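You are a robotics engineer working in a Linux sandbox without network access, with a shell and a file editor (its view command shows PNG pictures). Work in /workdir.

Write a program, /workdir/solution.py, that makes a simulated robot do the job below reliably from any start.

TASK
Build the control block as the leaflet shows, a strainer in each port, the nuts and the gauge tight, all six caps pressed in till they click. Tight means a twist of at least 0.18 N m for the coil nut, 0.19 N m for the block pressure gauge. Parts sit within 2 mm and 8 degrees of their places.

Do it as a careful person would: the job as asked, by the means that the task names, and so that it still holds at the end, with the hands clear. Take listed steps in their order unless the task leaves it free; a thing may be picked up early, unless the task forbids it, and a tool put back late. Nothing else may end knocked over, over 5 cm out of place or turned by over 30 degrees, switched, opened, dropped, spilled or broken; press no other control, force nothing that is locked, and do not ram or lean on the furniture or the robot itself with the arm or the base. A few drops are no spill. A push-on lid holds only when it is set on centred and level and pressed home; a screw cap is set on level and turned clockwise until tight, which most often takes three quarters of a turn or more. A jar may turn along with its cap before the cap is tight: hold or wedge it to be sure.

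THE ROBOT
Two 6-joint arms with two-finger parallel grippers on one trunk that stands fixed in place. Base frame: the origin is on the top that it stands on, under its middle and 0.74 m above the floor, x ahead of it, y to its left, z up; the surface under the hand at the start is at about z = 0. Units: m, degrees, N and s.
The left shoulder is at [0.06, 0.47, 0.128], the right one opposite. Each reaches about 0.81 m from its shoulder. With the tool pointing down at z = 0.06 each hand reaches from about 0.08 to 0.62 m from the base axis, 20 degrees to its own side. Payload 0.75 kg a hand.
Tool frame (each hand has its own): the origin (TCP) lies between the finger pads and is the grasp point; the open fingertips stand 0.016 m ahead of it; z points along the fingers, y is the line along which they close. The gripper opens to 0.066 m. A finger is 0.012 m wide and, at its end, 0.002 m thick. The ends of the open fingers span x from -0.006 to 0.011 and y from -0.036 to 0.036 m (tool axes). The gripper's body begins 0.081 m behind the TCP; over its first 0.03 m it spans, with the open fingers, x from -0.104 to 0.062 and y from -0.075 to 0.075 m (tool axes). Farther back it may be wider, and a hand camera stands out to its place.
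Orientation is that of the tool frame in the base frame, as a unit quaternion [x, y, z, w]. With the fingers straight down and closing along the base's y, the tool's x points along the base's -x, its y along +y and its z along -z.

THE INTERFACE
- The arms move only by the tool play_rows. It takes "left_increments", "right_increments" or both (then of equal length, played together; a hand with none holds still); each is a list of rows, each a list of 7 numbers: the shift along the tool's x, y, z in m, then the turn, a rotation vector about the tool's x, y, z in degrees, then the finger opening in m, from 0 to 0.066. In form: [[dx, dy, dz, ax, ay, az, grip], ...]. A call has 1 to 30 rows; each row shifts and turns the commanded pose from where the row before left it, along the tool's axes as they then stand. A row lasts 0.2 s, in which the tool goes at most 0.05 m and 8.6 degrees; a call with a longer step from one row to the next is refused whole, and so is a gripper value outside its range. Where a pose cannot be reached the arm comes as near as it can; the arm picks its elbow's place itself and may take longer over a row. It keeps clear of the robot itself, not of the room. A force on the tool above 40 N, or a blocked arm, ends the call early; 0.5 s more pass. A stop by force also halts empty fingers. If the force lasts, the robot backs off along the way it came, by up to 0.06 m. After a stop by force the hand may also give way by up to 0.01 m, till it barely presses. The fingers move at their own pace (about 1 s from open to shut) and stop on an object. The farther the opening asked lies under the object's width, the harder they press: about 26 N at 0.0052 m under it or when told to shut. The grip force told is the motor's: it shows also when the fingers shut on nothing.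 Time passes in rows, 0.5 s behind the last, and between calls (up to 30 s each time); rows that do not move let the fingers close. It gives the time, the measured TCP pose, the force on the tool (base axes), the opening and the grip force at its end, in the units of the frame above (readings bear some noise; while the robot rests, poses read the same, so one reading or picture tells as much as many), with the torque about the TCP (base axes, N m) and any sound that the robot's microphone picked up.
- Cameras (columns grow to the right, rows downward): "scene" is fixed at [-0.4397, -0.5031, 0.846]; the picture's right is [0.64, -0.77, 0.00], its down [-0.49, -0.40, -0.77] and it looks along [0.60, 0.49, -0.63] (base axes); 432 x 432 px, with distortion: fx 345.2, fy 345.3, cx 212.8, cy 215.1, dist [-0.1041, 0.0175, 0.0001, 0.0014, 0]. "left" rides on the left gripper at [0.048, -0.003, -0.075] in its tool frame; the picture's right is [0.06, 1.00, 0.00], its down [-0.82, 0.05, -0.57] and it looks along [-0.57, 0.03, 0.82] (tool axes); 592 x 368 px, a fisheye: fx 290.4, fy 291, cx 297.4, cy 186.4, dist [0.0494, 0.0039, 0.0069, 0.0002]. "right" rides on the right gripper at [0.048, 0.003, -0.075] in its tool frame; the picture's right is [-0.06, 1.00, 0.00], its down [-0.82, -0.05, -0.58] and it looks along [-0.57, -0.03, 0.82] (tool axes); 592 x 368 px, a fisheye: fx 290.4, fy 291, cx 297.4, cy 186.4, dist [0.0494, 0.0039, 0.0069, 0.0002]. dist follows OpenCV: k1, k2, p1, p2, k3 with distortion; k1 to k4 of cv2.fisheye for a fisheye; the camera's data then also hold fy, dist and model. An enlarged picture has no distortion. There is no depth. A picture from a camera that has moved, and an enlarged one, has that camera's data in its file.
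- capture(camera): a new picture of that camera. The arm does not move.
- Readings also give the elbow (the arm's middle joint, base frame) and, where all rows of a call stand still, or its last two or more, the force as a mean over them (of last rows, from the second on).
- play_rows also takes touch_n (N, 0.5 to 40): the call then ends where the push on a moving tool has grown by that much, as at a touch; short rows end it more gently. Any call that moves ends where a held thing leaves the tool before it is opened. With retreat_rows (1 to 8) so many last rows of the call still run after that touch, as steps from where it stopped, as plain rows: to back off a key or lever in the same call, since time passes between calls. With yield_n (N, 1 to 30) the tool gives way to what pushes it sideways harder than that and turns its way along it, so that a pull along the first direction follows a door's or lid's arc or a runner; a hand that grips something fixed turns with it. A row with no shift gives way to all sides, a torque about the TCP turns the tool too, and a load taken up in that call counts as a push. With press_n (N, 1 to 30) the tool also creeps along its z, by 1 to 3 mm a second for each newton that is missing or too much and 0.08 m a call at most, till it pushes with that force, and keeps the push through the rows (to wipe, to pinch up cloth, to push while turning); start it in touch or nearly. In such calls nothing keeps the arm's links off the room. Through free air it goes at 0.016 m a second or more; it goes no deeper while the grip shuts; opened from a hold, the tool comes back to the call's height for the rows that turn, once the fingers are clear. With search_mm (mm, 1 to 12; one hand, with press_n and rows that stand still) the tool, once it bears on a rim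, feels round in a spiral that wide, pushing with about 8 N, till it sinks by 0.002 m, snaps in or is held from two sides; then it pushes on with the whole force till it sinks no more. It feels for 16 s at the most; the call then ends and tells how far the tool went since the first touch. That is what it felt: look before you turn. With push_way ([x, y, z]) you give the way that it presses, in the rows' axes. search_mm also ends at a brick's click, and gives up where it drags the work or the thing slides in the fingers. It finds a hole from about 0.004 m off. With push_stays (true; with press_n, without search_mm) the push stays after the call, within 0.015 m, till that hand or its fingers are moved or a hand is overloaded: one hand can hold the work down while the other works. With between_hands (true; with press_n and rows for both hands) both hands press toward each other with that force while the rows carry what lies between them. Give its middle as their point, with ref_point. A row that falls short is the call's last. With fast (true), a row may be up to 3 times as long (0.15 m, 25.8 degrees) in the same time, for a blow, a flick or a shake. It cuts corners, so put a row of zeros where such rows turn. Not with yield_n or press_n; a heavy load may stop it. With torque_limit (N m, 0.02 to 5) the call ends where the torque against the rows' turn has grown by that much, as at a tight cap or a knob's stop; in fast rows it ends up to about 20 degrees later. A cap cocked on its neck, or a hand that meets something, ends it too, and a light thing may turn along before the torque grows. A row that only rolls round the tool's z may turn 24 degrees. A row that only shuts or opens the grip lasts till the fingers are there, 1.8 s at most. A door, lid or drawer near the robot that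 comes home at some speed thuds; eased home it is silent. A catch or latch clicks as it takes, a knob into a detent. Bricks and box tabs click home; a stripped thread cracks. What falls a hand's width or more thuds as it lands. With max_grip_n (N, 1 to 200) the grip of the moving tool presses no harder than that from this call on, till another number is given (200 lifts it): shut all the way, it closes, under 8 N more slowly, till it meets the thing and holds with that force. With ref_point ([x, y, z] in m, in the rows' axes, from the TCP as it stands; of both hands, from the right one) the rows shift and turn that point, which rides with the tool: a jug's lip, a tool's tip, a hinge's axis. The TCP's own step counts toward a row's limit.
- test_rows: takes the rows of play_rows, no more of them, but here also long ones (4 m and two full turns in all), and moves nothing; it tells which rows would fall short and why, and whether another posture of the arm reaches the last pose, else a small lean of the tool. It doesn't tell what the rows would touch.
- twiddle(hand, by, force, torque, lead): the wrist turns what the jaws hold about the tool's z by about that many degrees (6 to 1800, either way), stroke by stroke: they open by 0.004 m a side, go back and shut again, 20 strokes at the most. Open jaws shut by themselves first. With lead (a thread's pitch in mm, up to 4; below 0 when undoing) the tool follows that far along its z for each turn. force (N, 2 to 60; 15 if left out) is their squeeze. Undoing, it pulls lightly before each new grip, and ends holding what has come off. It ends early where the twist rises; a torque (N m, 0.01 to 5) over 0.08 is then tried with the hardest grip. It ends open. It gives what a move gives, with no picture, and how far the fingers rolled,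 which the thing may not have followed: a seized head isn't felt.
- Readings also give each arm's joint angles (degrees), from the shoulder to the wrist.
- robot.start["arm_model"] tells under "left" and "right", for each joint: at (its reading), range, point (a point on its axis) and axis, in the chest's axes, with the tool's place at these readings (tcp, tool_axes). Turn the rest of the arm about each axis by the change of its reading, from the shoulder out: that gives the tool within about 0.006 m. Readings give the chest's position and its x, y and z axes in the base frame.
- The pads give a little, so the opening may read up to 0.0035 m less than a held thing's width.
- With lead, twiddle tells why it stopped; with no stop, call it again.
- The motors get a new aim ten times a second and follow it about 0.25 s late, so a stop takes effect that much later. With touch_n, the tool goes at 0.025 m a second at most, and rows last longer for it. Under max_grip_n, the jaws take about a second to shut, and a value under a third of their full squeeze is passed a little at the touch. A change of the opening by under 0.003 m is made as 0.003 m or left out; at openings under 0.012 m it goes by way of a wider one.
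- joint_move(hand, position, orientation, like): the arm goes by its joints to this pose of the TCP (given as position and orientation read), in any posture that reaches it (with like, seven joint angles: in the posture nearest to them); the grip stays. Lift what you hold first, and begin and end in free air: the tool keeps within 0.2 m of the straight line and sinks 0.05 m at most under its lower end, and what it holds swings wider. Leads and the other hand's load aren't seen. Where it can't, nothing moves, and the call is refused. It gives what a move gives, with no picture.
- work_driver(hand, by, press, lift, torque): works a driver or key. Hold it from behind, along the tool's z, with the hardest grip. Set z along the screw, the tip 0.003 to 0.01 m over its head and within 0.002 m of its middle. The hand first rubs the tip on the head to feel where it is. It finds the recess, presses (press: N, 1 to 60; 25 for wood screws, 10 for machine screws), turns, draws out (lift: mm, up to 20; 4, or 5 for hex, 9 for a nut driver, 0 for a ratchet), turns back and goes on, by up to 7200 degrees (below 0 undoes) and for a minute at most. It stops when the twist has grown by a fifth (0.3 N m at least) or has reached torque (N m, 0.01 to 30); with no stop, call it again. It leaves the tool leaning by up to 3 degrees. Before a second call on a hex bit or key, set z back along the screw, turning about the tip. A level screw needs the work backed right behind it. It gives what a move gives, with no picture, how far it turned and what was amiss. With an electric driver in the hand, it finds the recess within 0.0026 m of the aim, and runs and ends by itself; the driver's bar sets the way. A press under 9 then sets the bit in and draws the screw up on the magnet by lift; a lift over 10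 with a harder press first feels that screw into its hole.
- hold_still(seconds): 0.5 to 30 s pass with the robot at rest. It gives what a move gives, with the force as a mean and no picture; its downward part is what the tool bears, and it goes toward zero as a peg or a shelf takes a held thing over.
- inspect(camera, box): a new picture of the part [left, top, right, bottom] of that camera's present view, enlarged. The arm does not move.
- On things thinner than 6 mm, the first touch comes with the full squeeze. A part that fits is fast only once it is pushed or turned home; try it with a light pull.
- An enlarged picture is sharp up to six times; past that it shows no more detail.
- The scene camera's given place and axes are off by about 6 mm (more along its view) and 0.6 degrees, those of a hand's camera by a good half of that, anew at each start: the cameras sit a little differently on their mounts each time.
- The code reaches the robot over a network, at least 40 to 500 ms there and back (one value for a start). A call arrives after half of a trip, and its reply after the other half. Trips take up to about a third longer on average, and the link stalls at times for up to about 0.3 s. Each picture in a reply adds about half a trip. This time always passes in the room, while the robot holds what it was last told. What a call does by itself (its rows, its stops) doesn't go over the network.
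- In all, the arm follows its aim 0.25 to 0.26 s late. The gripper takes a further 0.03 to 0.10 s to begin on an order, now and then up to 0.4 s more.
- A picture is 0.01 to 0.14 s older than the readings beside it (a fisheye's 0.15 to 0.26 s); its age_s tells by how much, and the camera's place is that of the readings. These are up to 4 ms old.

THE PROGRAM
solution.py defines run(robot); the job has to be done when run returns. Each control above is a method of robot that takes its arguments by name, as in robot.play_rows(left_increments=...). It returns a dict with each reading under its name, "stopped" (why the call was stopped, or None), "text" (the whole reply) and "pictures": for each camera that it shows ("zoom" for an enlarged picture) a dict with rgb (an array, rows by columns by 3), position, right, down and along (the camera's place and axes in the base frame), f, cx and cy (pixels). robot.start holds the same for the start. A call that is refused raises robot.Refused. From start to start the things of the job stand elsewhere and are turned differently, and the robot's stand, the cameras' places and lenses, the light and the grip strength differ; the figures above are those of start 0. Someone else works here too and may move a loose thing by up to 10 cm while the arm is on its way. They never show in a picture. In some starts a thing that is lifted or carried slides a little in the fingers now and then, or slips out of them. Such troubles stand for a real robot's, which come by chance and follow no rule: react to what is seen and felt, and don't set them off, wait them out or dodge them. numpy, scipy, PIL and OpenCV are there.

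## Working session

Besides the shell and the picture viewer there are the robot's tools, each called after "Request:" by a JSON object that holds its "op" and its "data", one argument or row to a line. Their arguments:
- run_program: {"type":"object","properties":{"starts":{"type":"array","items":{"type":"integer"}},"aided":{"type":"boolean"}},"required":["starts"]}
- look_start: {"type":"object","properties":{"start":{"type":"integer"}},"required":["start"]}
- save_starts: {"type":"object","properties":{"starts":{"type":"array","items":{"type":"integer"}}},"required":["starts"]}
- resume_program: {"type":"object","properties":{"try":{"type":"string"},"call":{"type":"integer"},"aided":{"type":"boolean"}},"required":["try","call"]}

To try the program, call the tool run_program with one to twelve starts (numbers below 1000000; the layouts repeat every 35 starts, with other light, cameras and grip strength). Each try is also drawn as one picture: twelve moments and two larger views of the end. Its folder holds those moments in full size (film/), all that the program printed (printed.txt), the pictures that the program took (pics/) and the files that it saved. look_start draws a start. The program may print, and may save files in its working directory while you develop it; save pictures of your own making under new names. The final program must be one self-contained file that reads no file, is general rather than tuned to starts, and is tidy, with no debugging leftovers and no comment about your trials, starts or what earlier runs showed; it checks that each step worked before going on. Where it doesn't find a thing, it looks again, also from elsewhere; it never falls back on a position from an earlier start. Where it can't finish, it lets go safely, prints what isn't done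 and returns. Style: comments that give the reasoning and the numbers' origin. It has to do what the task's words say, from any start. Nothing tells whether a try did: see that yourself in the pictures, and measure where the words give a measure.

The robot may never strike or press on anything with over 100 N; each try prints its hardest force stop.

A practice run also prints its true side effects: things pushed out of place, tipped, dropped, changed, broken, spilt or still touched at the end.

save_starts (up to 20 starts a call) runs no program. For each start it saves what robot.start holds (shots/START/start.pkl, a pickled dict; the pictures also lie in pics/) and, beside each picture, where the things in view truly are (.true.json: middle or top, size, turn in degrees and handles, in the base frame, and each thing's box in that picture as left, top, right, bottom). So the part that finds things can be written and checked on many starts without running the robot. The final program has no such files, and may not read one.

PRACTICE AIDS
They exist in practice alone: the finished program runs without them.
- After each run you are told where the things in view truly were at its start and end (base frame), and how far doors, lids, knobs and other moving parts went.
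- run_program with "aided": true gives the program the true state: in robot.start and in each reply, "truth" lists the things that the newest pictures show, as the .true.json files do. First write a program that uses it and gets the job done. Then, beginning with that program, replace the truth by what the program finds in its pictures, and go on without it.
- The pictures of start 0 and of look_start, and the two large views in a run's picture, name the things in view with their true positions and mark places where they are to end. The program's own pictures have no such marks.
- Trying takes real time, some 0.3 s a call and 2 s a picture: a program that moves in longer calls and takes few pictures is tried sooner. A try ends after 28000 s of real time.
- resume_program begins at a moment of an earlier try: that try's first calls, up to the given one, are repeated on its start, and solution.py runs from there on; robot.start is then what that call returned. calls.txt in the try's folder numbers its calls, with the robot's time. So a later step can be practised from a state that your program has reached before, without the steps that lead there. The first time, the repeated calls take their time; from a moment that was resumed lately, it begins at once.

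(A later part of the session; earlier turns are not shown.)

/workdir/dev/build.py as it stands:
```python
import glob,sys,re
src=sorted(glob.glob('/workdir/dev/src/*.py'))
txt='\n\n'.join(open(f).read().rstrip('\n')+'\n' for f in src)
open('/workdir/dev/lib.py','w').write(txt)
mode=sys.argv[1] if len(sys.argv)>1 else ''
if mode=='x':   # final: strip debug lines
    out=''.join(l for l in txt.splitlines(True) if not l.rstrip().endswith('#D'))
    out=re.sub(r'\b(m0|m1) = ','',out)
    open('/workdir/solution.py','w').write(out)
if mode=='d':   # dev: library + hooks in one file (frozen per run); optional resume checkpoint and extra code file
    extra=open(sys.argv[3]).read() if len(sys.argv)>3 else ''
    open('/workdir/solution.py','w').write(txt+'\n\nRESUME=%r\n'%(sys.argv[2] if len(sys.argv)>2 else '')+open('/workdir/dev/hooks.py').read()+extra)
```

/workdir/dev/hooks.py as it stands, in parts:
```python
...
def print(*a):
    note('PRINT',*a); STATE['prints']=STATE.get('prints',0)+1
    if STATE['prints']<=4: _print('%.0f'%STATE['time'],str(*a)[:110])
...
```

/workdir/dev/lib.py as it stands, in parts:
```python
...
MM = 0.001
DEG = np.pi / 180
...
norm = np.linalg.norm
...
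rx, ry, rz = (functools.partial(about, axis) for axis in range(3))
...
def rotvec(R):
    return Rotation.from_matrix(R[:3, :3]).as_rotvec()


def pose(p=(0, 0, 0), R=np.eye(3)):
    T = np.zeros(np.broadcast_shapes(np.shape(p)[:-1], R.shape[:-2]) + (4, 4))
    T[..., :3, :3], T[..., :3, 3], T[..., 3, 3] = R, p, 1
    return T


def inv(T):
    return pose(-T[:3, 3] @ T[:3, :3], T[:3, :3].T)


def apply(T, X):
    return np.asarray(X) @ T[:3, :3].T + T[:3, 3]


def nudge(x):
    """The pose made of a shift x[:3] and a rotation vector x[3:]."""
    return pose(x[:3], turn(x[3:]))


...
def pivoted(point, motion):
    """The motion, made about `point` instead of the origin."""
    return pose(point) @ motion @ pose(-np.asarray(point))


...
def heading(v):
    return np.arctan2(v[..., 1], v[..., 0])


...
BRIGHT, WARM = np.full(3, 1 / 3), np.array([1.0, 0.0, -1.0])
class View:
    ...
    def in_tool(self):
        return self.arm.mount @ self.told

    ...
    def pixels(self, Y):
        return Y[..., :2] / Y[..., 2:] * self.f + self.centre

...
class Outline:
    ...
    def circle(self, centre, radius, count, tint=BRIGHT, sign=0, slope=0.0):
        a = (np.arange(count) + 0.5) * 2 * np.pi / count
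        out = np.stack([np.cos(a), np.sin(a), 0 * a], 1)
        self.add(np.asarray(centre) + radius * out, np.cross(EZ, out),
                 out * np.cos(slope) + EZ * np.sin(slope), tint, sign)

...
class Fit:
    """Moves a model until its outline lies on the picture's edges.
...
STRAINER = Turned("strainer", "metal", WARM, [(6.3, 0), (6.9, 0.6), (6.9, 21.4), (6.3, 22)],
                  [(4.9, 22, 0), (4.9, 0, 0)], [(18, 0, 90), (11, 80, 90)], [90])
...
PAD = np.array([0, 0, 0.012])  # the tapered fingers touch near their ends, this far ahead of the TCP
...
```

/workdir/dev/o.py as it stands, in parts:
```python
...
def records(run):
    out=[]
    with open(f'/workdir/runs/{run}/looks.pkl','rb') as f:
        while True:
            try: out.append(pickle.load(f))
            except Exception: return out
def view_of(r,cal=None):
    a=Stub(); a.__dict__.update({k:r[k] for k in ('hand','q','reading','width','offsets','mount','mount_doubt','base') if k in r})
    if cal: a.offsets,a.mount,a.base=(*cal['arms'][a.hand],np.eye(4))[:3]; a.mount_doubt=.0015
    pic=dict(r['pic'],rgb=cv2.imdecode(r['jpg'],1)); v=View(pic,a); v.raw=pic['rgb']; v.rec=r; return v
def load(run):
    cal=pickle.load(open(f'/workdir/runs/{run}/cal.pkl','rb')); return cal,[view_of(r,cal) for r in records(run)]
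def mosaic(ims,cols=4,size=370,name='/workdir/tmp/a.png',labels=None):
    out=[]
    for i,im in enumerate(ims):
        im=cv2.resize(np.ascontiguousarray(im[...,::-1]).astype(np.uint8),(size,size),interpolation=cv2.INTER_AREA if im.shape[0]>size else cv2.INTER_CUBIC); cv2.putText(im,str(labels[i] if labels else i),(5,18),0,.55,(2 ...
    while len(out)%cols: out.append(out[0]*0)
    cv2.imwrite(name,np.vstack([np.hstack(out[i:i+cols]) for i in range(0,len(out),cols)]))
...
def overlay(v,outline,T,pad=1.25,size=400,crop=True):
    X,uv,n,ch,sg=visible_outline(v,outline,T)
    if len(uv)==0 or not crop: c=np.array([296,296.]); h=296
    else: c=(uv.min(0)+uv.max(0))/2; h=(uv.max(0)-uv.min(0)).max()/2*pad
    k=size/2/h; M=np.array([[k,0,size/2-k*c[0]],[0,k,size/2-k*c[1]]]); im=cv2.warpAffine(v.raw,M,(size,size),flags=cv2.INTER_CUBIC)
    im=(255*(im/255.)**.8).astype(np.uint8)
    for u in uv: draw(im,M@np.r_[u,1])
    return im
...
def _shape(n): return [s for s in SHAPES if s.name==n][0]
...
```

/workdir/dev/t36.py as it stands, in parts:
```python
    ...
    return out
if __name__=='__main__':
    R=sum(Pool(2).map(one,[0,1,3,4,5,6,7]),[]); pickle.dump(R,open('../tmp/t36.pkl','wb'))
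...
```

```bash
cd /workdir; for s in 8 13 14 18 19; do echo "== $s"; grep -v "REFUSED\|out of reach\| aim\|  ck" runs/027_start$s/log.txt | grep -v '^$' | awk '/PICK port cap/{exit} {print}' | grep -v "study\|perched" | cut -c1-130 | head -42; done
```

```text
== 8
 188 PICK strainer 2 right [185.1 -306.6 11.0] rest0 lean0 w14 e2
 222 confirm#37 110/0.90 [-0.2 1.1 1.8 -0.0 0.0 -0.0] new
 228 grasp [-0.3 -0.1 -0.3] 1 [0.2 0.6 -0.2] 1 w12.6/13.8
 231 exam#38 40/0.66 [-1.4 -0.1 0.5 0.1 4.2 -0.0] n2
 231 TO seat [288.7 -50.7] lean4
 235 exam#39 40/0.67 [-2.7 0.3 2.7 -0.7 3.5 0.2] n1
 235 PRINT strainer: the strainer has slid in the fingers
 239 TO seat [288.7 -50.7] lean8
 244 exam#40 43/0.67 [0.6 -0.6 0.0 -0.1 0.3 0.1] n1
 246 lower [0.2 0.2 -0.4] 1 0.3°
 249 peck [-0.1 -0.3 -0.7] [-0.1 -0.0 -3.7] [0.9 0.1 -4.8]
 251 down [1.9 -0.7 17.6] -0.4
 255 seat#41 27/0.69 [-0.3 0.3 -0.3 0.0 -0.0 -0.0]
 255 FINISH strainer
 255 PICK strainer 1 right [133.9 -306.5 11.0] rest0 lean0 w14 e2
 259 confirm#42 107/0.88 [-0.8 0.5 1.8 -0.0 0.0 -0.0] new
 266 grasp [-0.2 -0.4 -0.1] 1 [-0.5 0.2 0.0] 1 w12.4/13.8
 268 exam#43 39/0.71 [0.7 0.4 -2.4 0.1 -0.6 0.0] n0
 268 TO seat [289.4 14.3] lean1
 272 exam#44 36/0.68 [-0.1 -0.7 -0.4 -0.0 0.2 -0.0] n0
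 275 lower [0.2 0.3 0.4] 1 0.2°
 277 peck [-0.8 0.4 -1.4] [-0.8 -0.1 -5.5]
 279 down [-1.1 -0.1 20.8] 2.8
 280 push 5 [-0.0 0.0 -0.0] [0.0, -0.2, 0.3, -0.0, -0.3, 0.0] [4.0, 8.9, 12.8] 
 282 push 10 [0.1 -0.0 -0.0] [0.0, -0.2, 0.4, -0.0, -0.4, 0.0] [2.0, 6.7, 15.7] 
 288 seat#45 35/0.78 [-0.9 0.7 0.4 -0.0 0.0 -0.0]
 288 FINISH strainer
 288 PICK strainer 0 right [311.2 -415.7 11.0] rest0 lean10 w14 e2
 295 confirm#46 111/0.91 [-0.1 -0.3 1.2 -0.0 0.0 -0.0] new
 302 grasp [-0.4 0.2 0.2] 1 [-0.5 0.5 -0.3] 1 w12.4/13.8
 304 exam#47 41/0.67 [0.7 0.4 -1.7 0.1 -0.9 -0.0] n0
 304 TO seat [290.1 79.3] lean9
 310 exam#48 46/0.72 [1.1 -0.3 0.1 0.3 0.3 -0.1] n0
 316 lower [0.3 0.3 -1.9] 3 0.1°
 318 peck [0.1 -1.1 -2.8] [-0.3 -0.5 -7.2]
 320 down [0.0 -0.7 20.4] 2.4
 324 seat#49 29/0.74 [-0.3 -0.4 -0.2 -0.0 0.0 -0.0]
 324 FINISH strainer
== 13
 154 PICK strainer 1 right [118.9 -126.6 11.0] rest0 lean0 w14 e2
 185 confirm#37 108/0.89 [-0.7 -0.1 1.8 -0.0 0.0 -0.0] new
 191 grasp [0.0 -0.2 -0.2] 1 [-0.1 0.0 -0.4] 1 w12.5/13.8
 193 exam#38 35/0.64 [0.4 0.1 -2.7 0.2 -0.5 0.0] n3
 193 TO seat [230.1 17.3] lean1
 196 exam#39 42/0.69 [-1.3 -0.2 3.1 -0.1 4.6 0.0] n1
 198 lower [0.1 0.3 0.0] 1 0.3°
 201 peck [-0.3 0.3 -0.3] [0.5 0.3 -3.9] [0.4 0.4 -5.8]
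 202 down [0.1 1.0 18.0] -0.0
 206 seat#40 25/0.62 [-0.5 0.1 -0.1 -0.0 -0.0 -0.0]
 206 FINISH strainer
 206 PICK strainer 0 left [393.9 95.6 11.0] rest0 lean0 w14 e2
 215 confirm#41 109/0.89 [0.9 2.4 0.8 0.0 0.0 -0.0] new
 222 grasp [0.7 0.4 -0.5] 1 [0.2 -0.6 -0.1] 1 w12.6/13.8
 224 exam#42 46/0.78 [-0.9 -0.4 -1.1 -0.1 2.9 -0.0] n0
 224 TO seat [229.9 82.3] lean3
 231 exam#43 39/0.64 [-3.9 0.8 3.5 0.2 4.8 -0.1] n3
 231 PRINT strainer: the strainer has slid in the fingers
 235 TO seat [229.9 82.3] lean8
 237 exam#44 36/0.65 [1.6 -0.4 -1.6 0.2 -2.7 0.0] n0
 240 lower [0.4 0.2 -0.7] 1 0.2°
 242 peck [0.3 0.7 -0.1] [0.4 0.3 -3.3] [0.5 0.1 -6.7]
 244 down [0.3 -0.2 17.7] -0.3
 247 seat#45 20/0.51 [0.5 0.4 -0.2 0.0 -0.0 -0.0]
 247 FINISH strainer
 247 PICK strainer 2 right [226.3 -397.8 11.0] rest0 lean0 w14 e2
 256 confirm#46 101/0.83 [0.6 -0.4 1.6 -0.0 0.0 -0.0] new
 264 grasp [-0.4 -0.6 -1.0] 1 [-0.9 -0.1 -0.6] 2 w12.6/13.8
 266 exam#47 40/0.70 [0.3 0.4 -2.3 -0.0 -0.5 0.0] n0
 266 TO seat [230.4 -47.7] lean0
 270 exam#48 42/0.75 [-0.5 0.2 -0.1 -0.1 -0.0 0.0] n0
 273 lower [-0.1 -0.4 -0.4] 1 0.3°
 275 peck [0.3 0.5 -0.6] [0.1 -0.2 -3.5] [-0.3 0.0 -7.1]
 277 down [0.2 0.2 19.2] 1.2
 280 seat#49 32/0.73 [0.1 -0.5 1.0 0.0 0.0 -0.0]
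 280 FINISH strainer
== 14
 173 PICK strainer 1 right [219.5 -102.8 11.0] rest0 lean0 w14 e2
 207 confirm#37 101/0.83 [0.2 -0.0 1.8 -0.0 -0.0 -0.0] new
 213 grasp [0.1 0.3 -0.3] 1 [0.2 0.2 -0.9] 1 w12.5/13.8
 216 exam#38 40/0.68 [0.7 0.5 -1.7 -0.0 -0.4 -0.0] n0
 216 TO seat [289.2 20.5] lean0
 220 exam#39 42/0.72 [-0.4 0.4 -0.3 0.0 0.2 0.0] n0
 224 lower [-0.3 -0.6 -1.6] 2 0.2°
 227 peck [0.1 0.5 0.2] [0.7 0.5 -2.5] [0.6 0.2 -6.4]
 229 down [0.6 0.3 19.1] 1.1
 233 seat#40 29/0.67 [0.7 0.2 0.3 0.0 0.0 -0.0]
 233 FINISH strainer
 233 PICK strainer 0 left [215.3 -68.0 11.0] rest0 lean0 w14 e2
 251 confirm#41 104/0.85 [0.4 -1.4 1.3 -0.0 0.0 -0.0] new
 260 grasp [0.7 0.1 1.0] 1 [-0.5 -0.2 -0.0] 2 w12.5/13.8
 262 exam#42 44/0.79 [0.4 0.6 -1.9 -0.2 -0.5 -0.0] n0
 262 TO seat [288.4 85.4] lean1
 272 exam#43 42/0.67 [-4.6 -1.3 5.9 0.1 8.2 0.1] n3
 272 PRINT strainer: the strainer has slid in the fingers
 277 TO seat [288.4 85.4] lean8
 281 exam#44 33/0.60 [2.9 0.8 -3.2 -0.1 -7.7 -0.1] n3
 281 PRINT strainer: the strainer has slid in the fingers
 285 TO seat [288.4 85.4] lean0
 290 exam#45 40/0.68 [-0.7 -1.1 1.3 0.2 4.4 0.0] n1
 294 lower [0.1 -0.0 0.2] 2 0.2°
 297 peck [0.1 -0.4 -0.4] [-0.2 -0.1 -3.3] [0.5 -0.0 -6.5]
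 298 down [0.9 0.3 17.1] -0.9
 302 seat#46 27/0.68 [-0.5 0.0 -0.1 -0.0 0.0 -0.0]
 302 FINISH strainer
 302 PICK strainer 2 right [40.7 -96.9 11.0] rest0 lean0 w14 e2
 312 confirm#47 103/0.84 [-0.4 1.7 3.0 0.0 0.0 -0.0] new
 320 grasp [0.2 -0.8 -0.6] 2 [-0.2 -0.4 -0.5] 1 w12.5/13.8
 322 exam#48 40/0.66 [1.4 0.1 -1.4 -0.1 -0.4 -0.0] n0
 322 TO seat [290.0 -44.5] lean0
 326 exam#49 41/0.68 [-0.0 -0.2 -0.3 -0.1 0.2 -0.0] n0
 329 lower [0.2 0.2 -0.3] 1 0.1°
 332 peck [0.1 0.5 0.6] [-0.3 0.7 -2.9] [-0.5 0.8 -5.5]
 334 down [-0.5 1.1 19.1] 1.1
 337 seat#50 30/0.70 [-0.6 0.8 0.1 -0.0 -0.0 -0.0]
 337 FINISH strainer
== 18
 151 PICK strainer 2 right [25.2 -119.6 11.0] rest0 lean0 w14 e2
 185 confirm#37 107/0.87 [-0.5 -0.9 2.1 -0.0 -0.0 -0.0] new
 191 grasp [0.8 -0.1 -0.5] 1 [0.0 -0.1 -0.5] 1 w12.5/13.8
 193 exam#38 34/0.61 [1.8 0.4 -3.3 0.3 -0.2 -0.0] n3
 193 TO seat [278.1 -44.3] lean0
 198 exam#39 38/0.67 [-0.2 -0.7 -0.3 0.1 0.0 -0.0] n0
 202 lower [0.3 0.2 0.0] 2 0.1°
 204 peck [0.3 -0.3 -0.3] [0.3 -0.3 -3.0] [0.3 -0.1 -6.0]
 206 down [0.3 -0.2 20.8] 2.8
 207 push 5 [0.1 0.3 -0.0] [0.0, -0.1, 0.1, 0.0, -0.2, -0.0] [0.3, 1.1, 10.4] 
 208 push 10 [0.1 0.4 -0.1] [0.0, -0.1, 0.1, 0.0, -0.3, -0.0] [-1.3, -5.3, 13.1] 
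 213 seat#40 30/0.71 [0.6 0.2 0.3 0.0 0.0 -0.0]
 213 FINISH strainer
 213 PICK strainer 1 left [434.2 47.8 11.0] rest0 lean0 w14 e2
 225 confirm#41 112/0.92 [-0.3 0.2 1.2 0.0 -0.0 -0.0] new
 231 grasp [-0.2 -0.0 -1.0] 1 [0.2 -0.4 0.1] 1 w12.5/13.8
 233 exam#42 45/0.71 [-1.8 0.5 0.4 0.2 4.1 -0.0] n1
 233 TO seat [278.1 20.7] lean4
 237 exam#43 44/0.68 [-1.7 0.5 3.4 0.3 3.6 -0.1] n1
 237 PRINT strainer: the strainer has slid in the fingers
 240 TO seat [278.1 20.7] lean8
 244 exam#44 46/0.68 [3.0 -0.7 -1.8 0.1 -3.4 0.0] n0
 244 PRINT strainer: the strainer has slid in the fingers
 248 TO seat [278.1 20.7] lean4
 252 exam#45 43/0.69 [-1.0 0.4 -0.3 -0.4 -0.4 0.0] n0
 255 lower [-0.2 -0.2 -0.3] 1 0.1°
 257 peck [0.4 0.3 -0.5] [0.0 -0.1 -3.1] [0.6 -0.1 -3.5]
 261 lower [0.6 0.4 -0.6] 2 0.3°
 263 peck [-0.6 0.3 -0.3] [-0.1 -0.0 -3.3] [0.4 0.4 -6.0]
 265 down [0.8 0.5 16.7] -1.3
 268 seat#46 24/0.63 [-0.8 0.5 -0.5 -0.0 0.0 -0.0]
 268 FINISH strainer
 268 PICK strainer 0 left [420.1 90.1 11.0] rest0 lean0 w14 e2
 272 confirm#47 111/0.91 [-0.2 0.1 1.2 0.0 -0.0 -0.0] new
 278 grasp [0.5 -0.1 -0.0] 1 [-0.1 0.1 -0.9] 1 w12.5/13.8
 280 exam#48 42/0.69 [-1.7 0.7 -1.0 -0.1 4.0 0.0] n2
 280 TO seat [278.1 85.7] lean4
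 284 exam#49 40/0.69 [2.7 -0.2 -3.0 0.1 -4.5 -0.0] n1
 284 PRINT strainer: the strainer has slid in the fingers
 288 TO seat [278.1 85.7] lean1
 292 exam#50 46/0.75 [1.1 -0.5 0.3 -0.1 0.1 -0.0] n0
 295 lower [0.5 -0.2 -0.1] 2 0.1°
== 19
 172 PICK strainer 2 right [135.4 -223.6 11.0] rest0 lean0 w14 e2
 205 confirm#37 107/0.88 [-0.5 -0.6 1.5 -0.0 -0.0 -0.0] new
 213 grasp [-0.4 0.5 0.0] 1 [-0.0 -0.4 -0.4] 1 w12.7/13.8
 215 exam#38 31/0.62 [4.4 0.2 -7.1 0.0 -7.1 0.0] n3
 215 TO rest0 [170.0 40.0] lean7
 220 exam#39 30/0.60 [0.0 -0.1 -0.2 0.1 -0.1 0.0] n3
 235 lower [-0.3 -0.8 -3.2] 6 0.4°
 236 rested [0.5 0.6 4.8 0.4 -0.2 -0.0]
 241 PICK strainer 2 right [170.5 40.6 11.0] rest0 lean0 w14 e2
 243 confirm#41 107/0.88 [2.5 0.3 1.3 -0.0 -0.0 -0.0] new
 257 grasp [-0.3 0.1 3.0] 3 [0.2 0.4 0.6] 1 w12.7/13.8
 259 exam#42 37/0.62 [-4.6 0.2 3.3 0.1 8.3 -0.0] n3
 259 TO seat [288.5 -97.8] lean8
 263 exam#43 35/0.58 [0.8 -0.1 0.3 0.0 -0.6 0.0] n3
 268 lower [-0.2 -0.5 0.4] 2 0.1°
 271 peck [-0.4 0.4 0.0] [-0.7 -0.1 -3.6] [-0.5 0.0 -4.1]
 273 down [2.6 0.9 25.1] 7.1
 274 push 5 [0.1 0.1 -0.0] [-0.0, -0.0, 0.0, -0.0, -0.1, -0.0] [-2.2, -2.4, 7.8] 
 276 push 10 [0.2 0.0 -0.1] [-0.0, 0.0, 0.0, -0.0, -0.1, -0.0] [0.6, -0.4, 13.5] 
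 283 seat#44 6/0.15 [-0.0 -0.5 -0.3 -0.0 0.0 0.0]
 283 PRINT strainer: it is not seen in its place
 288 seat#45 3/0.06 [-0.1 -0.3 -0.5 -0.0 -0.0 -0.0]
 291 seat#46 2/0.05 [-0.6 0.1 0.2 -0.0 -0.0 -0.0]
 295 seat#47 11/0.23 [0.1 -0.5 -0.6 0.0 0.0 0.0]
 298 seat#48 10/0.23 [-0.4 -0.5 -0.5 -0.0 -0.0 -0.0]
 617 PRINT strainer: one is nowhere to be seen
 622 seat#109 3/0.07 [-0.6 0.1 -0.7 0.0 -0.0 -0.0]
 626 seat#110 2/0.05 [-0.7 -0.0 -0.2 0.0 -0.0 -0.0]
 629 seat#111 10/0.21 [-0.0 -0.4 -0.4 0.0 0.0 -0.0]
 632 seat#112 12/0.27 [-0.6 0.4 -0.5 -0.0 -0.0 0.0]
 729 PICK strainer 2 right [291.7 -100.3 61.5] rest-1 lean36 w14 e10
 735 confirm#131 95/0.74 [0.4 -0.1 1.2 -0.3 -0.3 0.0] 
 744 grasp [-0.6 0.1 0.2] 1 [-0.2 0.4 0.5] 2 w12.5/13.8
 747 exam#132 49/0.68 [-1.8 0.2 3.8 0.4 0.4 -0.2] n0
 747 TO seat [288.5 -97.8] lean20
 752 exam#133 47/0.64 [1.2 -0.9 0.6 0.1 -0.3 -0.0] n3
 761 lower [0.2 0.6 0.4] 4 0.2°
 763 peck [0.1 -0.7 -1.6] [-0.1 -1.0 -4.1]
 765 down [-0.3 -1.0 16.8] -1.2
 770 seat#134 19/0.58 [0.1 -0.1 -0.4 0.0 0.0 0.0]
 770 FINISH strainer
 770 PICK strainer 1 right [530.7 -397.6 11.0] rest0 lean0 w14 e2
```

```bash
cd /workdir/dev; cat > t37.py <<'E'
from o import *
import o
ims=[];lab=[]
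for arg in sys.argv[1:]:
    run,idx=arg.split(':'); R=records(run); F={}
    with open(f'/workdir/runs/{run}/fits.pkl','rb') as f:
        while True:
            try: i,tag,name,T=pickle.load(f); F[i]=(tag,name,T)
            except Exception: break
    for i in map(int,idx.split(',')):
        v=view_of(R[i]); lab.append('%s #%d'%(run[9:],i))
        ims.append(overlay(v,o._shape(F[i][1]).outline,F[i][2],pad=1.5,size=500))
mosaic(ims,cols=min(3,len(ims)),size=500,labels=lab)
E
python3 t37.py 027_start19:38,42 027_start14:42,43,44,45
```

```text
(no output)
```

View /workdir/tmp/a.png

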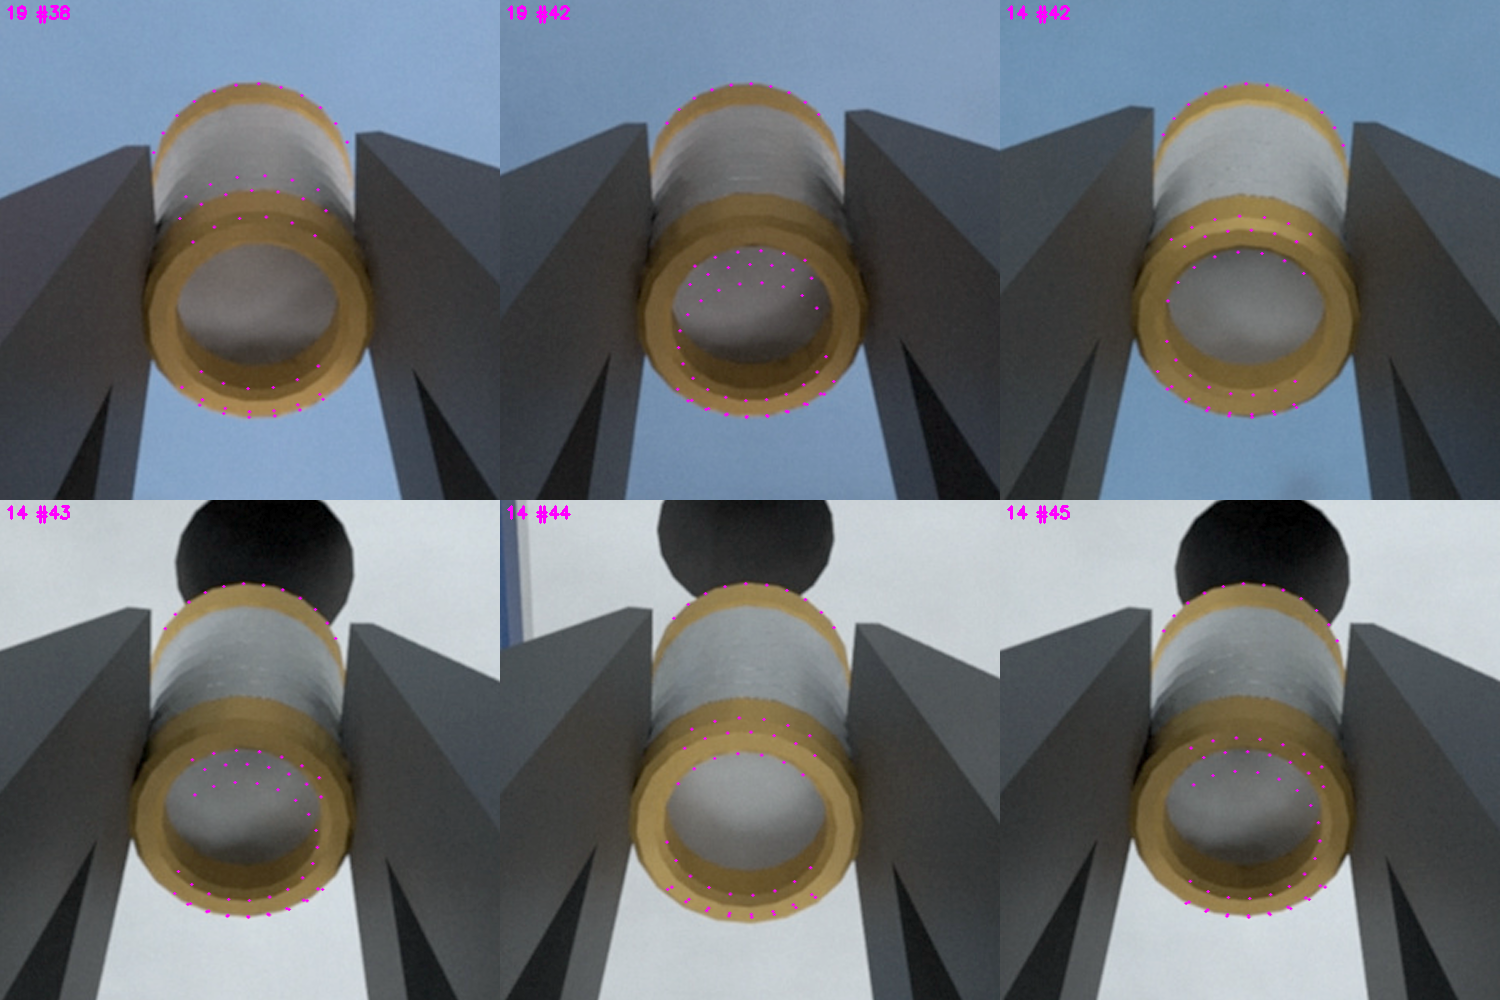

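```bash
cd /workdir/dev; python3 build.py; cat > t38.py <<'E'
# dataset of in-hand exams
from o import *
import o
D=[]
for run in sorted(glob.glob('/workdir/runs/027_*')+glob.glob('/workdir/runs/026_*')):
    run=run.split('/')[-1]; R=records(run); hold=0; last=None
    for i,r in enumerate(R):
        if r['by']=='pick': hold+=1
        if r['by']=='examine':
            r=dict(r); r['run'],r['i'],r['hold']=run,i,hold; D.append(r)
pickle.dump(D,open('/workdir/tmp/exams.pkl','wb'))
import collections
print(collections.Counter(r['load'][0] for r in D))
r=[r for r in D if r['run'].startswith('027')][0]; print(r['truth'][:2] if r['truth'] else None)
E
python3 t38.py
```

```text
Counter({'terminal cap': 330, 'coil': 200, 'strainer': 187, 'spacer': 148, 'port cap': 131, 'nut': 125, 'gauge': 47})
[{'name': 'coil spacer', 'centre': [0.084, 0.25, 0.005], 'size': [0.028, 0.028, 0.009], 'yaw': -91.0, 'tilt': 0, 'foot_top_z': [0.0, 0.009]}, {'name': 'valve coil', 'centre': [0.351, 0.229, 0.022], 'size': [0.036, 0.063, 0.044], 'yaw': 166.0, 'tilt': 0, 'foot_top_z': [0.0, 0.044]}]
```

```bash
cd /workdir/dev; cat > t39.py <<'E'
from o import *
import o
D=pickle.load(open('/workdir/tmp/exams.pkl','rb'))
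# band heights on well-fitted strainers (no finger mask)
out=[]
for r in [r for r in D if r['load'][0]=='strainer' and r['run'].startswith('027')][:60]:
    v=view_of(r); v.hidden=0*v.fingers; sf=inv(v.in_tool); best=None
    for x,z,tilt in itertools.product((0,-2,2),(0,3,-3),(0,)):
        guess=pivoted(PAD,pose((x*MM,0,z*MM),ry(tilt*DEG)))@r['load'][1]
        fit=STRAINER.fit(v,lambda d: sf@pivoted(PAD,nudge(d))@guess,(2*MM,MM,2*MM,.015,.06,.02),(24,14,8,4,3))
        if best is None or fit.score>best.score: best=fit
    T=best.T; eye=inv(T)[:3,3]; a=heading(eye)+np.linspace(-.6,.6,15); zs=np.arange(0,22,.05)
    X=np.stack([6.9*MM*np.cos(a)[None]+0*zs[:,None],6.9*MM*np.sin(a)[None]+0*zs[:,None],zs[:,None]*MM+0*a],-1)
    uv=v.pixels(apply(T,X.reshape(-1,3))).reshape(len(zs),-1,2).astype(np.float32)
    w=(cv2.remap(v.rgb,uv,None,cv2.INTER_LINEAR)@WARM).mean(1); g=gaussian_filter1d(w,4,order=1)
    lo=zs[30+g[30:200].argmin()]; hi=zs[240+g[240:410].argmax()]
    out.append((best.share,best.count,lo,hi,eye[2]*1e3,norm(eye[:2])*1e3))
out=np.array(out); g=out[out[:,0]>np.median(out[:,0])]; print(np.median(g,0),g.std(0)); print(out[:12])
E
python3 t39.py
```

```text
[  0.64  77.     4.65  18.62 102.22  45.18] [ 0.09  6.28  1.9   1.78  6.67 18.36]
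[[  0.67  82.     4.55  18.65  98.83  45.03]
 [  0.6   73.     4.7   18.65  98.71  45.35]
 [  0.79  64.     8.45  13.8  110.44   3.34]
 [  0.89  72.     8.15  14.3  110.39   3.37]
 [  0.88  71.     9.95  13.55 109.87   3.15]
 [  0.88  71.     9.55  13.5  109.99   2.98]
 [  0.61  74.     4.55  18.65  99.31  45.04]
 [  0.52  64.     4.7   18.7   99.37  45.02]
 [  0.65  79.     4.55  18.65 103.79  45.32]
 [  0.57  70.     4.75  18.6  103.6   45.94]
 [  0.6   74.     4.6   18.6   96.86  45.31]
 [  0.67  83.     4.65  18.65  96.96  45.42]]
```

```bash
cd /workdir/dev; cat > t40.py <<'E'
from o import *
import o
D=pickle.load(open('/workdir/tmp/exams.pkl','rb'))
S=[r for r in D if r['load'][0]=='strainer' and r['run'].startswith('027')][:60:3]
class Banded(Turned):
    def edges(self,eye):
        e=super().edges(eye)
        for z,s in ((self.b,1),(22-self.b,-1)): e.circle((0,0,z*MM),self.radius,30,WARM,1,s*np.pi/2)
        return e
def make(R,c,rb,b,cz=None):
    cz=c if cz is None else cz
    s=Banded('strainer','metal',WARM,[(R-c,0),(R,cz),(R,22-cz),(R-c,22)],[(rb,22,0),(rb,0,0)],[(18,0,90)],[90]); s.b=b; return s
V=[]
sh=make(6.9,.6,4.9,4)
for r in S:
    v=view_of(r); v.hidden=0*v.fingers; sf=inv(v.in_tool); best=None
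    for x,z,tilt in itertools.product((0,-2,2),(0,3,-3),(0,)):
        guess=pivoted(PAD,pose((x*MM,0,z*MM),ry(tilt*DEG)))@r['load'][1]
        fit=sh.fit(v,lambda d: sf@pivoted(PAD,nudge(d))@guess,(2*MM,MM,2*MM,.015,.06,.02),(24,14,8,4,3))
        if best is None or fit.score>best.score: best=fit
    V.append((v,best.T))
def score(p):
    sh=make(*p); return np.mean([Fit(v,sh.outline,lambda d:T@nudge(d),(3*MM,3*MM,3*MM,.1,.1,.01),(6,4,3),slack=1).score for v,T in V])
p=[6.9,.6,4.9,4,.6]; b=score(p); print(p,b)
for step in (.2,.1,.05):
  for rep in range(2):
    for k in range(5):
        for s in (1,-1):
            while True:
                q=list(p); q[k]=round(q[k]+s*step,2); c=score(q)
                if c>b+.001: p,b=q,c
                else: break
    print(p,b,flush=True)
sh=make(*p)
mosaic([overlay(v,sh.outline,Fit(v,sh.outline,lambda d:T@nudge(d),(3*MM,3*MM,3*MM,.1,.1,.01),(6,4,3),slack=1).T,pad=1.3,size=500) for v,T in V[:6]],3,500)
E
time python3 t40.py
```

```text
[6.9, 0.6, 4.9, 4, 0.6] 0.34917163919440863
[7.3, 0.4, 4.9, 3.8, 0.6] 0.4603269842361003
[7.3, 0.4, 4.9, 3.8, 0.6] 0.4603269842361003
[7.3, 0.5, 4.9, 3.8, 0.7] 0.4725427765346075
[7.2, 0.5, 4.7, 3.8, 0.7] 0.47828410766036084
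[7.2, 0.5, 4.75, 3.8, 0.7] 0.4799449009020863
[7.2, 0.5, 4.75, 3.8, 0.7] 0.4799449009020863
real	0m14.667s
user	0m14.735s
sys	0m0.156s
```

View /workdir/tmp/a.png

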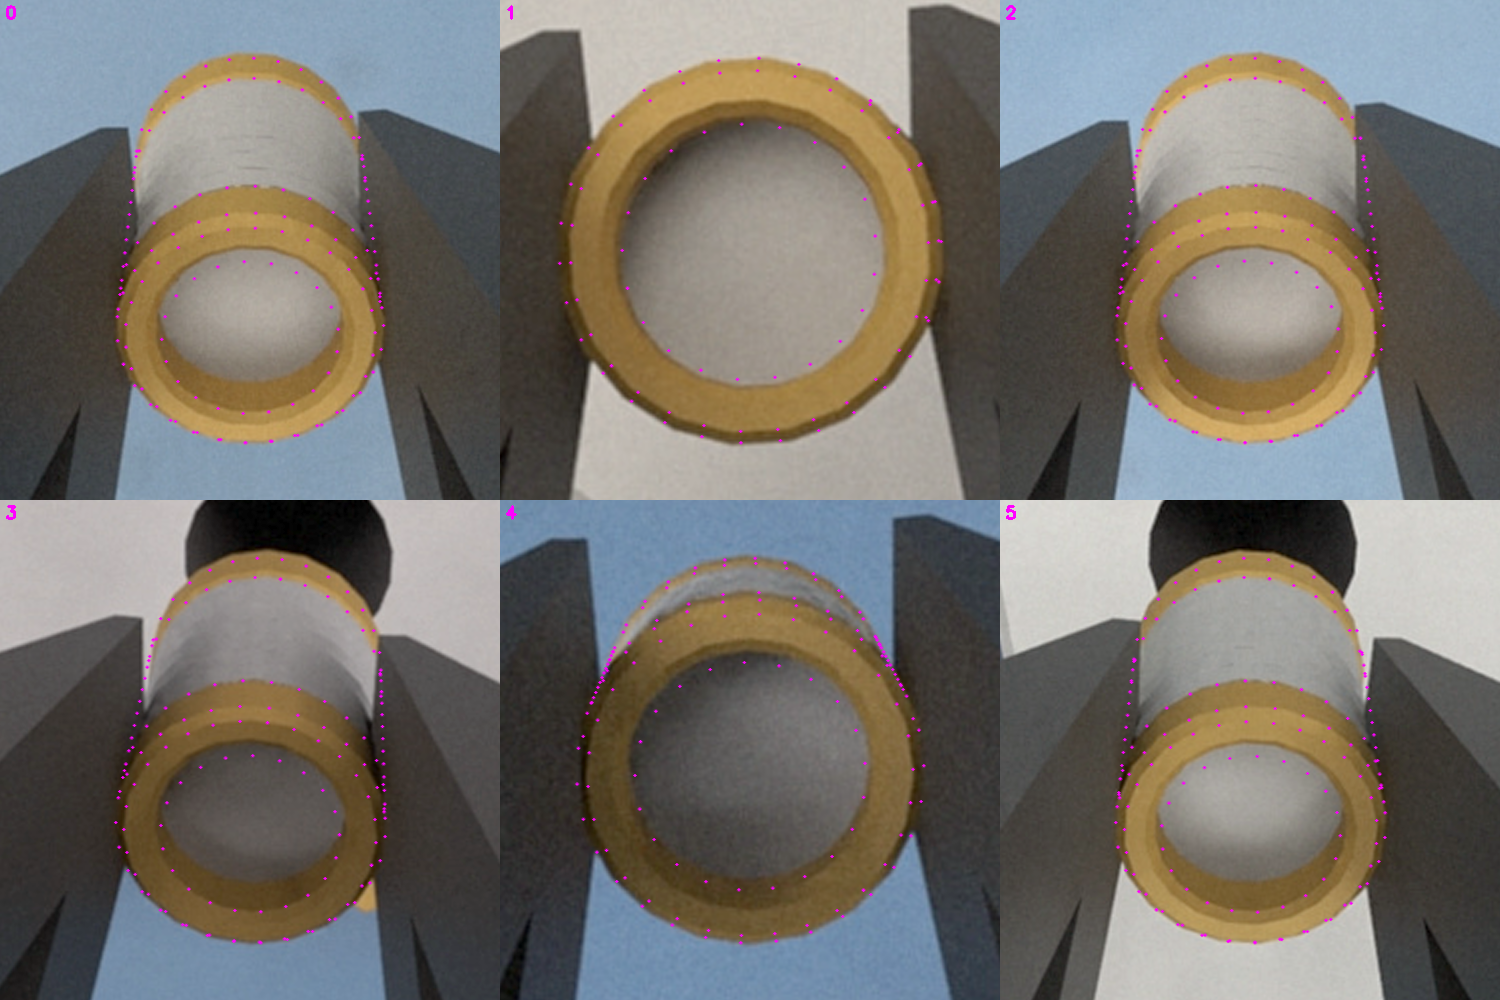

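```bash
cd /workdir/dev; cat > t40.py <<'E'
from o import *
import o
D=pickle.load(open('/workdir/tmp/exams.pkl','rb'))
S=[r for r in D if r['load'][0]=='strainer' and r['run'].startswith('027')][:90:3]
class Banded(Turned):
    def edges(self,eye):
        e=super().edges(eye)
        for r,z,s,slope in self.extra: e.circle((0,0,z*MM),r*MM,30,WARM,s,slope*DEG)
        return e
def make(R,c,rb,b,Rm,ci):
    s=Banded('strainer','metal',WARM,[(R-c,0),(R,c),(R,b),(Rm,b),(Rm,22-b),(R,22-b),(R,22-c),(R-c,22)],[(rb,22-ci,0),(rb,ci,0)],[(18,0,90)],[90])
    s.extra=[(Rm,b,1,90),(Rm,22-b,1,-90),(R,22-b,1,-90),(R,b,1,90)][:1]+[(R,22-b,1,-90),(rb,22-ci,-1,0)]; return s
V=[]
p=[7,.7,5,4,6.5,.7]
sh=make(*p)
for r in S:
    v=view_of(r); v.hidden=0*v.fingers; sf=inv(v.in_tool); best=None
    for x,z,tilt in itertools.product((0,-2,2),(0,3,-3),(0,)):
        guess=pivoted(PAD,pose((x*MM,0,z*MM),ry(tilt*DEG)))@r['load'][1]
        fit=sh.fit(v,lambda d: sf@pivoted(PAD,nudge(d))@guess,(2*MM,MM,2*MM,.015,.06,.02),(24,14,8,4,3))
        if best is None or fit.score>best.score: best=fit
    V.append((v,best.T))
def score(p):
    sh=make(*p); return np.mean([Fit(v,sh.outline,lambda d:T@nudge(d),(3*MM,3*MM,3*MM,.1,.1,.01),(6,4,3),slack=1).score for v,T in V])
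b=score(p); print(p,b)
for step in (.2,.1,.05):
  for rep in range(2):
    for k in range(6):
        for s in (1,-1):
            while True:
                q=list(p); q[k]=round(q[k]+s*step,2); c=score(q)
                if c>b+.001: p,b=q,c
                else: break
    print(p,b,flush=True)
sh=make(*p)
mosaic([overlay(v,sh.outline,Fit(v,sh.outline,lambda d:T@nudge(d),(3*MM,3*MM,3*MM,.1,.1,.01),(6,4,3),slack=1).T,pad=1.3,size=500) for v,T in V[:3]],3,500)
E
time python3 t40.py
```

```text
[7, 0.7, 5, 4, 6.5, 0.7] 0.43796385332727344
[7, 0.3, 5, 4, 6.9, 0.7] 0.5510479779006301
[7, 0.3, 5, 4, 6.9, 0.7] 0.5510479779006301
[6.9, 0.3, 5, 4.1, 6.9, 0.7] 0.567117190818106
[6.9, 0.3, 5, 4.1, 6.9, 0.7] 0.567117190818106
[6.9, 0.3, 5, 4.1, 6.85, 0.7] 0.5703635392653084
[6.9, 0.3, 5, 4.1, 6.85, 0.7] 0.5703635392653084
real	0m31.237s
user	0m31.213s
sys	0m0.137s
```

View /workdir/tmp/a.png

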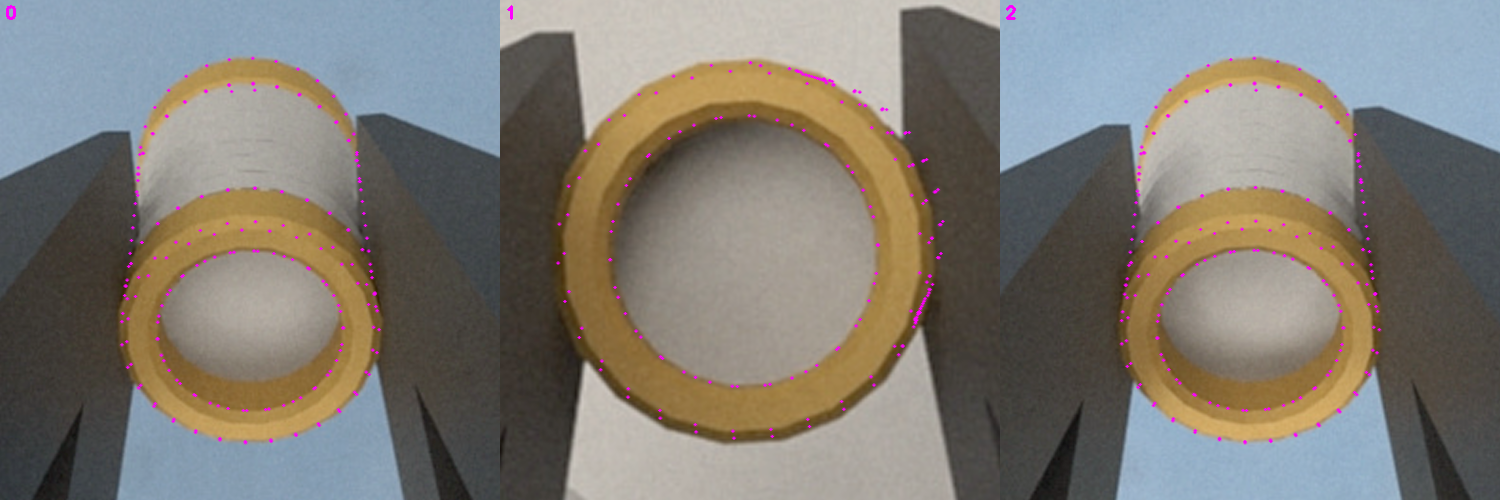

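```bash
cd /workdir/dev; cat > t41.py <<'E'
# repeatability of in-hand fits: every exam is started from the hold's first prior
from o import *
import o, collections
D=pickle.load(open('/workdir/tmp/exams.pkl','rb'))
class Strainer(Turned):
    def edges(self, eye):
        edges = super().edges(eye)
        for z, up in ((3.9 * MM, 1), (18.1 * MM, -1)):
            beyond = (eye[2] - z) * up < 0
            edges.circle((0, 0, z), (6.9 if beyond else 6.5) * MM, 30, WARM, 1, up * 90 * DEG)
            if beyond:
                edges.circle((0, 0, z - up * 3.3 * MM), 4.9 * MM, 22)
        return edges
NEW=Strainer("strainer","metal",WARM,[(6.3,0),(6.9,0.6),(6.9,21.4),(6.3,22)],[],[(18,0,90),(11,80,90)],[90])
def exam(v,shape,T0,good=.65):
    sf=inv(v.in_tool); best=None
    for n,(x,z,tilt) in enumerate(sorted(itertools.product((0,-4,4),(0,4,-4),(0,-12,12)),key=np.count_nonzero)):
        guess=pivoted(PAD,pose((x*MM,0,z*MM),ry(tilt*DEG)))@T0
        fit=shape.fit(v,lambda d: sf@pivoted(PAD,nudge(d))@guess,(2*MM,MM,2*MM,.015,.06,.02),(24,14,8,4,3))
        if best is None or fit.score>best.score+.03: best=fit
        if best.share>good: break
    return v.in_tool@best.T,best.share,n
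if __name__=='__main__':
  for name in sys.argv[1].split(','):
    H=collections.defaultdict(list)
    for r in D:
        if r['load'][0]==name and r['run'].startswith('027'): H[r['run'],r['hold']].append(r)
    for label,mask,shape in [('old',1,o._shape(name)),('nomask',0,o._shape(name))]+[('new',0,NEW)]*(name=='strainer'):
        d=[];first=[];sh=[];ns=[];bad=[]
        for key,rs in list(H.items())[:45]:
            T0=rs[0]['load'][1]; Ts=[]
            for r in rs[:3]:
                v=view_of(r); v.hidden=v.fingers*mask
                T,s,n=exam(v,shape,T0); Ts.append(T); sh.append(s); ns.append(n)
            m=lambda A,B: np.r_[(B-A)[:3,3]@A[:3,:3]*1e3, rotvec(B@inv(A))[1]/DEG]
            f=lambda A,B: np.r_[norm(m(A,B)[:2]),m(A,B)[2:]]
            first.append(np.r_[(Ts[0]-T0)[:3,3]*1e3,rotvec(Ts[0]@inv(T0))[1]/DEG])
            for T in Ts[1:]:
                d.append(np.abs(f(Ts[0],T)))
                if d[-1][2]>2 or d[-1][1]>2: bad.append('%s:%d'%(key[0][9:],rs[0]['i']))
        d=np.array(d); first=np.array(first)
        print('%-12s %-6s share %.2f/%.2f n%.1f | pair med'%(name,label,np.median(sh),min(sh),np.mean(ns)),np.median(d,0),'p90',np.percentile(d,90,0),'| first',np.median(first,0),'sd',first.std(0),len(bad),' '.join(bad[:6]),flush=True)
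E
(python3 t41.py strainer,nut,gauge > /workdir/tmp/e1.txt &  python3 t41.py "port cap,spacer,coil,terminal cap" > /workdir/tmp/e2.txt; wait); cat /workdir/tmp/e1.txt /workdir/tmp/e2.txt
```

```text
strainer     old    share 0.68/0.60 n6.3 | pair med [1.03 1.9  3.27] p90 [2.47 5.37 8.39] | first [ 0.22  0.14 -1.71 -0.41] sd [1.32 0.34 2.13 3.83] 24 10:38 10:50 11:42 12:38 12:46 13:38
strainer     nomask share 0.60/0.50 n21.9 | pair med [0.68 0.19 0.12] p90 [1.55 0.72 0.39] | first [ 0.4   0.12 -2.06 -0.39] sd [1.63 0.32 1.19 4.14] 2 15:42 19:38
strainer     new    share 0.69/0.60 n4.1 | pair med [0.67 0.11 0.11] p90 [1.43 0.62 0.4 ] | first [ 0.43  0.11 -1.82  0.19] sd [0.76 0.32 1.27 0.22] 0 
nut          old    share 0.72/0.62 n2.4 | pair med [1.12 0.23 0.21] p90 [1.65 0.53 0.53] | first [-0.03  0.49 -0.65 -0.2 ] sd [0.63 0.65 0.55 0.44] 1 11:122
nut          nomask share 0.65/0.59 n13.0 | pair med [1.21 0.26 0.25] p90 [1.65 0.56 0.57] | first [ 0.18  0.44 -1.08  0.15] sd [0.65 0.66 0.63 0.27] 2 11:122 19:226
gauge        old    share 0.93/0.80 n0.0 | pair med [0.75 0.36 0.12] p90 [1.02 4.71 0.85] | first [ 0.46 -0.09 -1.3  -0.02] sd [0.52 0.5  0.58 0.17] 2 11:62 11:62
gauge        nomask share 0.89/0.78 n0.0 | pair med [0.74 0.35 0.13] p90 [1.01 4.71 0.83] | first [ 0.43 -0.1  -1.28 -0.01] sd [0.54 0.49 0.58 0.15] 2 11:62 11:62
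port cap     old    share 0.73/0.58 n2.9 | pair med [0.79 0.34 0.12] p90 [1.51 0.69 0.25] | first [-0.14  0.14 -0.78 -0.21] sd [1.01 0.49 0.71 1.42] 2 12:50 17:64
port cap     nomask share 0.61/0.47 n18.8 | pair med [0.76 0.27 0.1 ] p90 [1.25 0.56 0.21] | first [-0.21  0.12 -0.66 -0.17] sd [0.81 0.48 0.71 1.29] 0 
spacer       old    share 0.81/0.66 n0.1 | pair med [1.25 0.22 0.15] p90 [1.77 0.7  0.79] | first [-0.23 -0.05 -0.63 -0.1 ] sd [0.56 0.52 0.71 0.51] 4 11:68 12:76 17:73 19:165
spacer       nomask share 0.74/0.62 n1.1 | pair med [1.26 0.23 0.08] p90 [1.8  0.67 0.38] | first [-0.28 -0.05 -0.54 -0.2 ] sd [0.55 0.52 0.69 0.3 ] 3 11:68 17:73 19:165
coil         old    share 0.75/0.54 n4.4 | pair med [1.07 0.29 0.08] p90 [1.88 1.1  0.33] | first [-0.05  0.03 -0.39 -0.01] sd [0.61 0.67 0.68 0.95] 4 11:97 11:97 14:83 14:83
coil         nomask share 0.68/0.45 n11.5 | pair med [1.07 0.26 0.09] p90 [1.84 1.09 0.28] | first [-0.04  0.01 -0.43 -0.02] sd [0.6  0.67 0.69 0.95] 4 11:97 11:97 14:83 14:83
terminal cap old    share 0.89/0.73 n0.0 | pair med [1.03 0.29 0.1 ] p90 [1.74 1.16 0.39] | first [-0.56  0.18 -0.01 -0.04] sd [0.62 0.62 0.79 0.31] 0 
terminal cap nomask share 0.78/0.63 n1.2 | pair med [1.04 0.28 0.09] p90 [1.8  1.1  0.41] | first [-0.6   0.17  0.05 -0.07] sd [0.63 0.62 0.78 0.34] 0 
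```

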